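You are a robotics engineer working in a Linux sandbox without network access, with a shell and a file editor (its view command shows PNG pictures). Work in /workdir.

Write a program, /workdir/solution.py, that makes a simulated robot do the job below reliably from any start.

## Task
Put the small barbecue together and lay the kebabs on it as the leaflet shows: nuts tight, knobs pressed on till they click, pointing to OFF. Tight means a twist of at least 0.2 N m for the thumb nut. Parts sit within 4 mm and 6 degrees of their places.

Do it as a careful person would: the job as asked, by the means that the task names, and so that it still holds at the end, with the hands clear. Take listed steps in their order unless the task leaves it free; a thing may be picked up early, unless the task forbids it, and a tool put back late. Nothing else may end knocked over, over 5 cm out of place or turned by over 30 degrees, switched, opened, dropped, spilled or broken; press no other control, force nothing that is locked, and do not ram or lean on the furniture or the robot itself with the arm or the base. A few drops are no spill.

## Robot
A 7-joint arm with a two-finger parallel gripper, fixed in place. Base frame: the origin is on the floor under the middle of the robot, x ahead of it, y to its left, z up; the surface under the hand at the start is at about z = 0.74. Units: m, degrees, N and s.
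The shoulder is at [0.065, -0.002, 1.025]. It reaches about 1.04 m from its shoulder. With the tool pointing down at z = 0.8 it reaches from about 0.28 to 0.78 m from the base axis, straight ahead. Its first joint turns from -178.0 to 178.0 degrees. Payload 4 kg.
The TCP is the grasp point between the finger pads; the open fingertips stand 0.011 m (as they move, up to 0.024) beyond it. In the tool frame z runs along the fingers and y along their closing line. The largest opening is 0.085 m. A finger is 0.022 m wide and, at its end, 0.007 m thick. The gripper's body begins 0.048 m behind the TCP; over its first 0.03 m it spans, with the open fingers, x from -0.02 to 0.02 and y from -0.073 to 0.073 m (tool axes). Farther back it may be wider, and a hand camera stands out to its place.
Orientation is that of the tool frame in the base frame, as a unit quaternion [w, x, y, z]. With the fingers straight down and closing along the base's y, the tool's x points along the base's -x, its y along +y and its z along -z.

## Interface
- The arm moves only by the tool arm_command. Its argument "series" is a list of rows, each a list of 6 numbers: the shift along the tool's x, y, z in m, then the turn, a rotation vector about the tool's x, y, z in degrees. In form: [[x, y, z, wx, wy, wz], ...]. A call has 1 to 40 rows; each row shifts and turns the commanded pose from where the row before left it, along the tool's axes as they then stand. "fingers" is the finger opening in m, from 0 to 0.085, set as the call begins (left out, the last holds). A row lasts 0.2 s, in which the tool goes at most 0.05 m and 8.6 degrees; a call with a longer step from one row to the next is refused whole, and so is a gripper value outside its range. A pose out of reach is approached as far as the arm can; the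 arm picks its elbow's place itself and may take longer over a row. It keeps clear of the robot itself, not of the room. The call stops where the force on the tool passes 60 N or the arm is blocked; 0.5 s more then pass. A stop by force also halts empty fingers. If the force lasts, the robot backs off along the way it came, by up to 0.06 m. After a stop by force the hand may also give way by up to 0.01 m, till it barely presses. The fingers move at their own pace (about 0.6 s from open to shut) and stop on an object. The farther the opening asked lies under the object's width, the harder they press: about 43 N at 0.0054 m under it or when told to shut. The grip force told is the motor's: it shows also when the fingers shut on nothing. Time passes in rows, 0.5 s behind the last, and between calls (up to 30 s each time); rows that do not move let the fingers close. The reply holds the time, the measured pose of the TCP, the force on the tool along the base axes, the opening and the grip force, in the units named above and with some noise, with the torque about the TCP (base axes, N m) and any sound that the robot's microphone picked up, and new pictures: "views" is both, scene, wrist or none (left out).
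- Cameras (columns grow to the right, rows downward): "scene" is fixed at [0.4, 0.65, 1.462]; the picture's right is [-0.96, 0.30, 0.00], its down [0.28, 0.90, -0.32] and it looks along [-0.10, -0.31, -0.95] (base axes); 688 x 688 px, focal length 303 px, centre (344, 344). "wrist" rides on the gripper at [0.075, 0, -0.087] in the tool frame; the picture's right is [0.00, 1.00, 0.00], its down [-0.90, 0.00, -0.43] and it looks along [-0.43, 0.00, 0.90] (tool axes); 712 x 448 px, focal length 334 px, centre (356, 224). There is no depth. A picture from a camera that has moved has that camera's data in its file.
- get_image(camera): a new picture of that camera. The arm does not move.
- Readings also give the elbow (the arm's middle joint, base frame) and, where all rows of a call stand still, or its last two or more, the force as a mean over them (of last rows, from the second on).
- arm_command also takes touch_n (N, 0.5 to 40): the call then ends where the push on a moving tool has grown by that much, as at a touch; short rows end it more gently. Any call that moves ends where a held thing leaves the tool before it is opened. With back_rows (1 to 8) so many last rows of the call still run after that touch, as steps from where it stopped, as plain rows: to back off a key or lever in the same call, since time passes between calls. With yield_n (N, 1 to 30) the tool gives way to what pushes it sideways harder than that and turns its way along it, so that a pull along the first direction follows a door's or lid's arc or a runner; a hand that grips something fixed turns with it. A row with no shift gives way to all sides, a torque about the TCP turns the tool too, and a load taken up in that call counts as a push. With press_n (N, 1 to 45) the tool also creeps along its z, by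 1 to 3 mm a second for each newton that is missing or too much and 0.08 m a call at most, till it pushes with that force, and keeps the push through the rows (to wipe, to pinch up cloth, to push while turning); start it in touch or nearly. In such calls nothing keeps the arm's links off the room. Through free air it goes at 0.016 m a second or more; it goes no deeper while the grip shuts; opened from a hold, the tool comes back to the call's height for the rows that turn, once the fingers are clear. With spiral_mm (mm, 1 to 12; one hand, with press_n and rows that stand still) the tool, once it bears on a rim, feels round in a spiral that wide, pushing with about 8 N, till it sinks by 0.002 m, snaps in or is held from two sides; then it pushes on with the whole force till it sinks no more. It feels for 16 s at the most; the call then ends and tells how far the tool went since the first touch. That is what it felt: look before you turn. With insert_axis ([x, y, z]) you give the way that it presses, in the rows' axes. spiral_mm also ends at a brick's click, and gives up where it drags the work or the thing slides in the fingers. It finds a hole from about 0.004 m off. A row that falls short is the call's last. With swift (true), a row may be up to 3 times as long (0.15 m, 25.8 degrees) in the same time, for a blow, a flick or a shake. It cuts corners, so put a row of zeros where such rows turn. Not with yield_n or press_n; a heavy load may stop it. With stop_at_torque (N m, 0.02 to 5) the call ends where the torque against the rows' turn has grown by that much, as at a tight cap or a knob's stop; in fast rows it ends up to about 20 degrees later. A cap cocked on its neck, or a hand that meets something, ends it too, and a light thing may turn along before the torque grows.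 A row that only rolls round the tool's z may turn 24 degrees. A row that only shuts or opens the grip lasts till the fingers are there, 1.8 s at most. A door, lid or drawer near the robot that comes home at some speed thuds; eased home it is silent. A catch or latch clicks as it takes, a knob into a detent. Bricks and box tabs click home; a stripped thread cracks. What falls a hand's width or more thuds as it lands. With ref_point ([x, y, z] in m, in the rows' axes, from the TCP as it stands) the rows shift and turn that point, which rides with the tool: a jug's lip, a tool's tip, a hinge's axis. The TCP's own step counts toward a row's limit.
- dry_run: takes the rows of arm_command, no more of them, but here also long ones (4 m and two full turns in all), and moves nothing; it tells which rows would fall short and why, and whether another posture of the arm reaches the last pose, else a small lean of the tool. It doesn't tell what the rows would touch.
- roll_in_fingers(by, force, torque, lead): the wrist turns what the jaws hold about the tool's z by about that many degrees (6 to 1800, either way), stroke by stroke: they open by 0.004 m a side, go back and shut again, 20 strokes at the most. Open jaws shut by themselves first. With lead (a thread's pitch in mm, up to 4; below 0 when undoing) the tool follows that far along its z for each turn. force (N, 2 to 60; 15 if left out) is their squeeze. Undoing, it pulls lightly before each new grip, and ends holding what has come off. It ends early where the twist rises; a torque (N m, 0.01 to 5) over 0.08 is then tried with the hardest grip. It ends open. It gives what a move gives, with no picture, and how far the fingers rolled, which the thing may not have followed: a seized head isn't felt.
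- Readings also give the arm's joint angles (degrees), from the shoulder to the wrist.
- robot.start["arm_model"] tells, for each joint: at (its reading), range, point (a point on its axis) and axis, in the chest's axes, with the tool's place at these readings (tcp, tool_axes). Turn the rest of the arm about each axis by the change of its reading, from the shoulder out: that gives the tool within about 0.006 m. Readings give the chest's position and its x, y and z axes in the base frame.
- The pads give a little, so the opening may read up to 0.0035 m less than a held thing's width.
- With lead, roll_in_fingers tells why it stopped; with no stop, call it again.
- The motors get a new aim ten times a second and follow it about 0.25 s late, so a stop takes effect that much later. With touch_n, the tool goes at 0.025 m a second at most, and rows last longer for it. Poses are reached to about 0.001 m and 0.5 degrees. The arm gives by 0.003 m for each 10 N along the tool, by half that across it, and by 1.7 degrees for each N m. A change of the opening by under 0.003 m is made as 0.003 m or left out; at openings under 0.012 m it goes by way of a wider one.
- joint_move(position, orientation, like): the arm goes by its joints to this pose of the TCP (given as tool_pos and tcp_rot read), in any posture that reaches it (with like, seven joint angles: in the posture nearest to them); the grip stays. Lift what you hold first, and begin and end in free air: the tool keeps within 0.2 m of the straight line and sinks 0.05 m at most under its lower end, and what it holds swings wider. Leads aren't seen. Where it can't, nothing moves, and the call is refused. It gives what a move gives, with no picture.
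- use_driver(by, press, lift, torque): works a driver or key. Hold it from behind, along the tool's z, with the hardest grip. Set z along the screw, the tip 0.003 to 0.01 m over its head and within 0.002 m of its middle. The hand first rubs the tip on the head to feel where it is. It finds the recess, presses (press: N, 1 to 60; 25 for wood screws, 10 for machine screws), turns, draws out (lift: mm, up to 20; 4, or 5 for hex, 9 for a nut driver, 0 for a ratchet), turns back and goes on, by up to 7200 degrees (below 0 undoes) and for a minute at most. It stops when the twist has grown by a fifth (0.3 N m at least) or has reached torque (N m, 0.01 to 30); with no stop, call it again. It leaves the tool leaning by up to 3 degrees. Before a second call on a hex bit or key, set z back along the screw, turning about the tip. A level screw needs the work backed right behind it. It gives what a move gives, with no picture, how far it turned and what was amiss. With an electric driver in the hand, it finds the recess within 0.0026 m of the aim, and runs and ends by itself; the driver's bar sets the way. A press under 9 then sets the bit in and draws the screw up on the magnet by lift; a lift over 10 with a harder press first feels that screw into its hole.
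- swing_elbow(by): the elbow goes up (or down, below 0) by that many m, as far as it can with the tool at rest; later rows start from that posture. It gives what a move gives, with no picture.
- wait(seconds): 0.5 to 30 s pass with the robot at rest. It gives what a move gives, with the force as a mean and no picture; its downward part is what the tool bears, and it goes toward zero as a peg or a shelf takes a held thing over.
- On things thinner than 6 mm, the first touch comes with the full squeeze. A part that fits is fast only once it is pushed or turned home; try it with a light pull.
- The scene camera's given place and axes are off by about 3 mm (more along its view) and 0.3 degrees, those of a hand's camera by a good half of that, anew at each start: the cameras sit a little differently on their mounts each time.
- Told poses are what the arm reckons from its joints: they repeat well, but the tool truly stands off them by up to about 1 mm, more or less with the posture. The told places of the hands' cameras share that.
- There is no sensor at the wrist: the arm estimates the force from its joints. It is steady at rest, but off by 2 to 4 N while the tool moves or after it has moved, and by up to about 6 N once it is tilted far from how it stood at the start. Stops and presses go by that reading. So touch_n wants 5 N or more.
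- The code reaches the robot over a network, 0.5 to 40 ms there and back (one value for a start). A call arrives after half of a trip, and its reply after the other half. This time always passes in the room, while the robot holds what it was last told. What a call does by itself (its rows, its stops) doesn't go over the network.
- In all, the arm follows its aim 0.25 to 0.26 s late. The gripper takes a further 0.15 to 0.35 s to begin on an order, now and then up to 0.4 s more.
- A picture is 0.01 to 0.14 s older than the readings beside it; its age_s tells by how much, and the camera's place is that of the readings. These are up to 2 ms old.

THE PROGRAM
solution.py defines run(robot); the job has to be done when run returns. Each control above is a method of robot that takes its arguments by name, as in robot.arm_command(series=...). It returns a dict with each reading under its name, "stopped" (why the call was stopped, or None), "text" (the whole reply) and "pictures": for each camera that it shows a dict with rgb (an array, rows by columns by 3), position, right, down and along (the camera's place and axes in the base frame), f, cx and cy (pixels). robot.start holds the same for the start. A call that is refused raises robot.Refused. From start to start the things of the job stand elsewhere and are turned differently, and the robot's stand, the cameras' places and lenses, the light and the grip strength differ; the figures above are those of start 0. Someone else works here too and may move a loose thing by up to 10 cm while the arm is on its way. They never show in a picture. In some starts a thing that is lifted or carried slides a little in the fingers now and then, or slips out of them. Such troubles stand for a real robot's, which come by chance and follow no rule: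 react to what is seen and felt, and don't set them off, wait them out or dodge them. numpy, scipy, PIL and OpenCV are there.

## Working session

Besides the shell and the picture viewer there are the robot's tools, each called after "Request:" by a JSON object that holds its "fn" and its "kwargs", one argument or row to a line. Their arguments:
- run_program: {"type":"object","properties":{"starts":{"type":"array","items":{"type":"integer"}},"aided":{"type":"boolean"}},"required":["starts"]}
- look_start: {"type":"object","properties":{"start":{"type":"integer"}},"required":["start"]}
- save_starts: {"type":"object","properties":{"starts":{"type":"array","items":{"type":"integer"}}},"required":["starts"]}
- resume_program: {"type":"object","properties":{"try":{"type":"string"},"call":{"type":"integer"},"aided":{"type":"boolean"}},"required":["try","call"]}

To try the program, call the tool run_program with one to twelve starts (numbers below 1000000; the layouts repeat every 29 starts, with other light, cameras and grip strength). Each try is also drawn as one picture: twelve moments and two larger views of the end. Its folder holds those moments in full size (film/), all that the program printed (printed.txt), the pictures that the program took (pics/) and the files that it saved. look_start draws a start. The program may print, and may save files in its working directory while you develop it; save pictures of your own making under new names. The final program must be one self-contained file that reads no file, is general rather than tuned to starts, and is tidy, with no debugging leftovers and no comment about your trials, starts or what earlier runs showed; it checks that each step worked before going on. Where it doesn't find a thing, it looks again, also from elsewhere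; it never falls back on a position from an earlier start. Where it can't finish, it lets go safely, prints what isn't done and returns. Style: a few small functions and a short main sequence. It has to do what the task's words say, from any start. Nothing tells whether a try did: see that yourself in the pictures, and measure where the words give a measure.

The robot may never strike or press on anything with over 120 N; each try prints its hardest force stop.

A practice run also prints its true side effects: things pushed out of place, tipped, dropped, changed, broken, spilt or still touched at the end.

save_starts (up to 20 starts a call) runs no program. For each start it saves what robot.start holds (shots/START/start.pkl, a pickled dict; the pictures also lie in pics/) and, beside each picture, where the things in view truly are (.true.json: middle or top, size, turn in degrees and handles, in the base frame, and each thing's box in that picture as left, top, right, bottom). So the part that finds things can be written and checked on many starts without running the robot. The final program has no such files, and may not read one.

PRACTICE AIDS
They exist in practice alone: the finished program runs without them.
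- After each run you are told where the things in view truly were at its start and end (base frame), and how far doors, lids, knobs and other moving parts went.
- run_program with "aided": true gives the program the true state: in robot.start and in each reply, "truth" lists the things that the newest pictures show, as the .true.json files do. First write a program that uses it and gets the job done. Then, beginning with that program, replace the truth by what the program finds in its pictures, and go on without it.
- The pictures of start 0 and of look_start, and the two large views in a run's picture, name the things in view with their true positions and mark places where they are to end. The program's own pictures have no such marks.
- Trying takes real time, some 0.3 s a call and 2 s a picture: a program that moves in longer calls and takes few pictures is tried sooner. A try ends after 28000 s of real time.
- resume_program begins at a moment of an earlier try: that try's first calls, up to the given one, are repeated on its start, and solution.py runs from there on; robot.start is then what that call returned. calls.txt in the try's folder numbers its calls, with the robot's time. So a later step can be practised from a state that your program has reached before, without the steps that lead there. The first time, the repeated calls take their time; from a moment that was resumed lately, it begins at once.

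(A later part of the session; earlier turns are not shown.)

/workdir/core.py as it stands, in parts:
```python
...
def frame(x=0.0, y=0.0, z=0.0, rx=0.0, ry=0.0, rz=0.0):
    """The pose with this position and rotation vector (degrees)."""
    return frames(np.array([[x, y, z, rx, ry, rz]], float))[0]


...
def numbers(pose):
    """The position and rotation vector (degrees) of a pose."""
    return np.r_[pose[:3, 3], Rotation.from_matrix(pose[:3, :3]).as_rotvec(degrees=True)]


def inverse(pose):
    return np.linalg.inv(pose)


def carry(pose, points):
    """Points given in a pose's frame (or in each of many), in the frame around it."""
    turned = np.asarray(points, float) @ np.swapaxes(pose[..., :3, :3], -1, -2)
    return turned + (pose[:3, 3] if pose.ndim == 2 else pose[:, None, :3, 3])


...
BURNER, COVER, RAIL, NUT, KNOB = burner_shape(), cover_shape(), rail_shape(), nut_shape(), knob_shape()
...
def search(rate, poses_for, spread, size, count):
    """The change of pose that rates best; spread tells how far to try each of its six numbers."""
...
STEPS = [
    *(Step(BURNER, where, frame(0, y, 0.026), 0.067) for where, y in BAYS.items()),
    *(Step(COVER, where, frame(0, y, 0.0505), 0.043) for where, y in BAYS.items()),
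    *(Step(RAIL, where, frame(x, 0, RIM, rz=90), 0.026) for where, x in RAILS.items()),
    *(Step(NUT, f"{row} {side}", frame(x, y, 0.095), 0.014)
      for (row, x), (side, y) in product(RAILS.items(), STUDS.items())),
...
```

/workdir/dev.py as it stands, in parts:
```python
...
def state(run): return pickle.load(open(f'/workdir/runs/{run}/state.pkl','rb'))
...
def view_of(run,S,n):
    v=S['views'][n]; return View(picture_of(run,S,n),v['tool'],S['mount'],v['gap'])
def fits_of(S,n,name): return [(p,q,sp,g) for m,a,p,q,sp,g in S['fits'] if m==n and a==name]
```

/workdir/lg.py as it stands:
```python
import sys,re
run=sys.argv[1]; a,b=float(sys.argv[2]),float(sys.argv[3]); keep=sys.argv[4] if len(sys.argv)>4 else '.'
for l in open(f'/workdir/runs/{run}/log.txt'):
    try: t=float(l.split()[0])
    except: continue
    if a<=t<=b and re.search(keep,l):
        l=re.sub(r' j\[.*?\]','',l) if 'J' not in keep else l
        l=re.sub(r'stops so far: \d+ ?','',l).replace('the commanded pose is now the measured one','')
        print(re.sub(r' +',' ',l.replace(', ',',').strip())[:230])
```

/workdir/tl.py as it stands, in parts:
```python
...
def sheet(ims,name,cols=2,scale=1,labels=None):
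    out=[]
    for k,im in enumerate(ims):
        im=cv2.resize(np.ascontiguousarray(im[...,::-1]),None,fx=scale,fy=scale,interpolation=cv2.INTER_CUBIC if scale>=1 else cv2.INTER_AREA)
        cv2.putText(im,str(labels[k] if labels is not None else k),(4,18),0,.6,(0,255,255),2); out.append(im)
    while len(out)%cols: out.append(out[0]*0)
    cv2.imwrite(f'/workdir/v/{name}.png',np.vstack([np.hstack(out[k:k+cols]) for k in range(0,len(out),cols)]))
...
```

```bash
cd /workdir && cat > t14.py <<'EOF'
# true error of the held part over its seat at the last picture before each insert (bbq frame from true nuts)
from dev import *
import re
for run in sys.argv[1:]:
    S=state(run); T=S['truth']; b=S['barbecue']; nuts={}
    for n in sorted(T):
        for t in T[n]:
            if t['name']=='thumb nut' and abs(t['centre'][2]-.837)<.0015:
                l=carry(inverse(b),t['centre']); nuts[tuple(np.sign(l[:2]))]=l[:2]
    if len(nuts)<4: continue
    P=np.array(list(nuts.values())); Q=np.array(list(nuts))*[.093,.138]
    d=(P-Q).mean(0); a=np.degrees(np.sum(Q[:,0]*(P-d)[:,1]-Q[:,1]*(P-d)[:,0])/np.sum(Q**2))
    bt=b@frame(*d,0,rz=a); o=[]; last=None; step=None
    for l in open(f'runs/{run}/log.txt'):
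        m=re.search(r'line_up (.*)',l)
        if m and 'SETB' not in l: step=[s for s in STEPS if f'{s.where} {s.shape.name}'==m[1].strip()][0]
        m=re.search(r'fit (\d+) barbecue',l)
        if m: last=int(m[1])
        if l.split()[1:]==['insert'] and step.shape in (BURNER,COVER):
            t=[t for t in T[last] if t['name']==step.shape.name and t['centre'][2]>.815]
            if not t: continue
            e=(carry(inverse(bt@step.seat),t[0]['centre'])*1e3)[:2]
            F=fits_of(S,last,step.shape.name); B=fits_of(S,last,'barbecue')[0][0]
            est=numbers(inverse(B@step.seat)@F[0][0])[:2]*1e3
            cam=S['views'][last]['tool']@S['mount']
            part=carry(inverse(bt@step.seat),(cam@F[0][0])[:3,3])[:2]*1e3
            side=np.sign((inverse(bt)@cam)[0,3]-(inverse(bt)@S['views'][last]['tool'])[0,3])
            o.append(f"{step.shape.name[0]}{'+' if side>0 else '-'} true{e.round(1)} est{est.round(1)} abs{part.round(1)}")
    print(run[4:],'bbq err',(-d*1e3).round(1),round(-a,2),'mount',(numbers(inverse(S['told'])@S['mount'])*[1e3,1e3,1e3,1,1,1]).round(1)); print('    '+'\n    '.join(o))
EOF
python3 t14.py $(ls runs | grep 015_) | sed 's/  */ /g'
```

```text
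start60 bbq err [-0.6 -0. ] -0.03 mount [ 0.8 -0.2 -2.5 0.1 0. -0. ]
 b+ true[-0.5 -0.2] est[ 0.3 -0.2] abs[ 0. -0.4]
 b+ true[0.4 0.9] est[-0.3 -0.1] abs[-0.7 0. ]
 f+ true[ 0.9 -0. ] est[ 0.6 -0. ] abs[ 0.2 -0.6]
 f+ true[0.4 0.9] est[0.2 0. ] abs[-0.4 0.5]
start62 bbq err [ 0.5 -0.6] 0.04 mount [-1. 0.8 1. -0. -0.3 -0. ]
 b+ true[ 1.6 -0.4] est[-0.6 -0.4] abs[ 0.1 -1. ]
 b+ true[0.5 0.6] est[1.3 0.5] abs[ 2.2 -0.3]
 b+ true[0.4 0.5] est[-0.4 -0.2] abs[ 0.5 -0.4]
 f+ true[0.5 0.6] est[-0. 0.3] abs[ 0.3 -0.1]
 f+ true[0.4 0.5] est[-0.3 -0.3] abs[ 0.3 -0.5]
start64 bbq err [-0.8 0.1] -0.07 mount [ 0.6 -0. 1.9 -0. -0.1 0. ]
 b+ true[ 1. -1.] est[ 0.1 -0.6] abs[-0.2 -0.7]
 b+ true[-3. -0.] est[-0.9 -0.1] abs[-1.7 -0.3]
 b+ true[-1. -0.] est[-0.1 -0.5] abs[-0.5 -0.1]
 f+ true[-0. 0.] est[-0.2 -0.3] abs[-0.5 -0.6]
 f+ true[-1. 1.] est[-0.1 0.2] abs[-0.9 0.5]
start65 bbq err [-0.3 0. ] 0.1 mount [ 0.1 -0.3 2.4 0.1 0.1 0.1]
 b+ true[ 0. -0.3] est[0. 0.2] abs[ 0.3 -0.1]
 b+ true[-0. 0.3] est[-0.5 -0.1] abs[-0.3 0.1]
 f+ true[ 0.8 -0.8] est[ 0.2 -0.5] abs[ 0.1 -0.8]
 f+ true[ 0.8 -0.3] est[ 0.2 -0.5] abs[ 0.4 -0.2]
start66 bbq err [-0.3 -0.1] -0.04 mount [-1.8 -0.6 1.7 0.3 0. -0.1]
 b+ true[-1.8 -1.5] est[-1.3 -1.2] abs[-0.8 -1.1]
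 b+ true[ 0.5 -1.3] est[-0.3 -0.9] abs[-0.2 -0.6]
 f+ true[ 0.1 -0.4] est[-0.3 0.4] abs[0. 0.1]
 f+ true[-0.6 0.7] est[0.3 0.5] abs[-0.1 0.9]
start71 bbq err [-0.9 0.3] 0.1 mount [-0.3 0.8 -2.2 0. -0.2 -0.1]
 b+ true[-0. 0.] est[ 0.3 -0.2] abs[-1.2 -0.4]
 b+ true[ 1. -0.] est[ 0.8 -0.2] abs[-0.5 0.4]
 f+ true[ 1. -0.] est[ 0.3 -0.3] abs[-0.4 -0.4]
 f+ true[0. 1.] est[-0.3 0.4] abs[-0.7 1. ]
start75 bbq err [-0.3 -0.1] -0.01 mount [-0.5 0.3 2.4 0.3 0. -0.1]
 b+ true[ 0.2 -0.4] est[ 0.6 -0.3] abs[ 0.9 -0.8]
 b+ true[-0.9 -0.3] est[-0.4 -0.1] abs[-0.2 -0.1]
 f+ true[ 0.2 -0.4] est[ 0.6 -0.2] abs[ 0.1 -0.7]
 f+ true[-0.9 -0.3] est[ 0.2 -0.5] abs[ 0.4 -0.4]
start77 bbq err [-0.9 0.2] -0.1 mount [-0.6 0.1 -2.3 0.2 0.1 0.2]
 b+ true[-1.5 0.7] est[0.5 0.3] abs[-1. 0.1]
 b+ true[-0.4 -0.2] est[-0.6 0.1] abs[-1.8 0.3]
 f+ true[ 0.2 -0.8] est[ 0.3 -0.6] abs[-0.3 -0.8]
 f+ true[-0.4 -0.2] est[ 0.3 -0.6] abs[-1.2 -0.3]
start79 bbq err [-0.5 -0.6] -0.07 mount [ 0.6 0.9 -1.1 0.1 -0.3 -0. ]
 b+ true[0.4 0. ] est[0.1 0.2] abs[ 0. -0.6]
 b+ true[ 1.1 -0.6] est[1.4 0.1] abs[ 1.3 -0.6]
 b+ true[-1.8 0.5] est[-1.1 0.1] abs[-1.4 -0.6]
 b+ true[-1. -0.2] est[ 0.7 -0.1] abs[ 0. -0.9]
 b+ true[-0.4 -0. ] est[ 0.1 -0.1] abs[ 0.1 -0.3]
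 f+ true[0.4 0. ] est[0.1 0. ] abs[ 0.4 -0.7]
 f+ true[-0.4 -0. ] est[ 0.5 -0.2] abs[-0.2 -0.1]
start80 bbq err [-0.5 0.4] 0.01 mount [0.4 1.3 4. 0. 0.2 0.1]
 b+ true[-0.5 0.6] est[-0.3 0.4] abs[-0.4 0.5]
 b+ true[-0.3 0.6] est[0. 0.1] abs[-0.1 0.9]
 f+ true[0.5 0.4] est[0.6 0.1] abs[0.1 0.2]
 f+ true[0.9 1.4] est[0.4 0.4] abs[0.2 1.3]
```

```bash
cd /workdir && python3 lg.py 014_start53 186 260 'found|fit|SETB' | cut -c1-100 | head -8; cat > a.py <<'EOF'
from dev import *
out=[]
S=state('014_start53'); ns=sorted(m for m,v in S['views'].items() if v['tool'] is not None and m>100)[:2]
for n in ns: out.append(view_of('014_start53',S,n).rgb.astype(np.uint8))
S=state('015_start79'); ns2=sorted(m for m,v in S['views'].items() if v['tool'] is not None and m>42)[:4]
for n in (ns2[0],ns2[2]): out.append(view_of('015_start79',S,n).rgb.astype(np.uint8))
sheet(out,'a',2,1,ns+[ns2[0],ns2[2]])
EOF
python3 a.py
```

```text
(no output)
```

View /workdir/v/a.png

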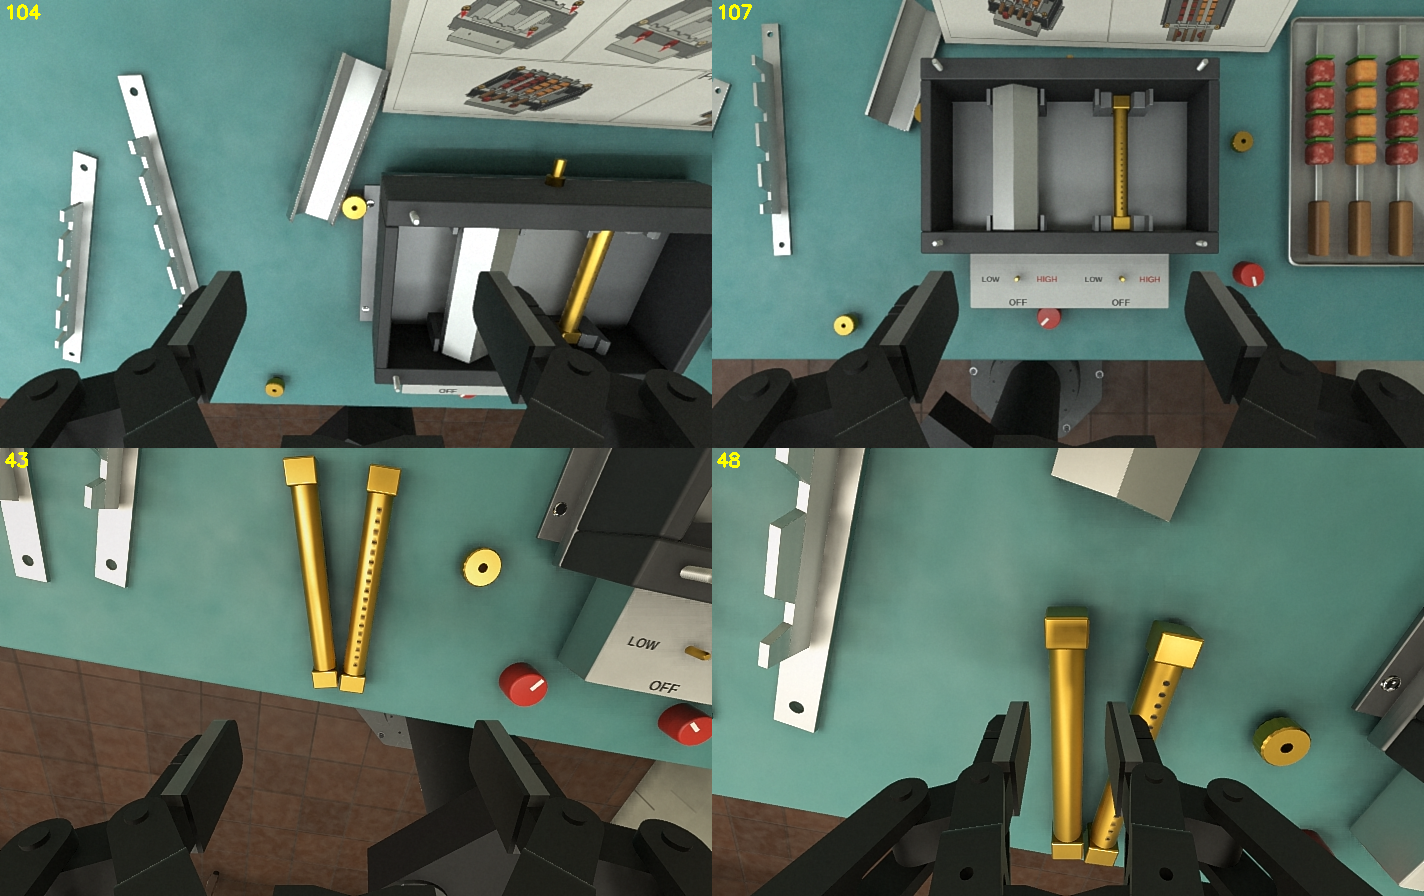

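```bash
cd /workdir && cat > a.py <<'EOF'
from dev import *
c=[]
for run in ('015_start62','015_start64','015_start65','015_start66','015_start71','015_start75','015_start77','015_start80'):
    S=state(run)
    for n,T in S['truth'].items():
        v=S['views'].get(n)
        if not v or v['tool'] is None: continue
        cam=v['tool']@S['mount']
        for t in T:
            if t['name'] in('thumb nut','gas knob') and t['centre'][2]<.755:
                d=cam[:3,3]-t['centre']; r=np.linalg.norm(d); el=np.degrees(np.arcsin(d[2]/r)); p=carry(inverse(cam),t['centre']); u=p[:2]/p[2]*334+(356,224)
                if 40<u[0]<670 and 40<u[1]<230: c.append((el+r*150,run,n,t['name'],u,el,r))
out=[];lab=[]
for name in ('thumb nut','gas knob'):
    for s,run,n,nm,u,el,r in sorted([x for x in c if x[3]==name],key=lambda x:x[0])[:5]:
        v=view_of(run,state(run),n); x,y=map(int,u); out.append(cv2.resize(v.rgb[y-38:y+38,x-38:x+38].astype(np.uint8),None,fx=3.5,fy=3.5,interpolation=cv2.INTER_CUBIC)); lab.append(f'{el:.0f} {r:.2f}')
sheet(out,'a',5,1,lab)
EOF
python3 a.py
```

```text
(no output)
```

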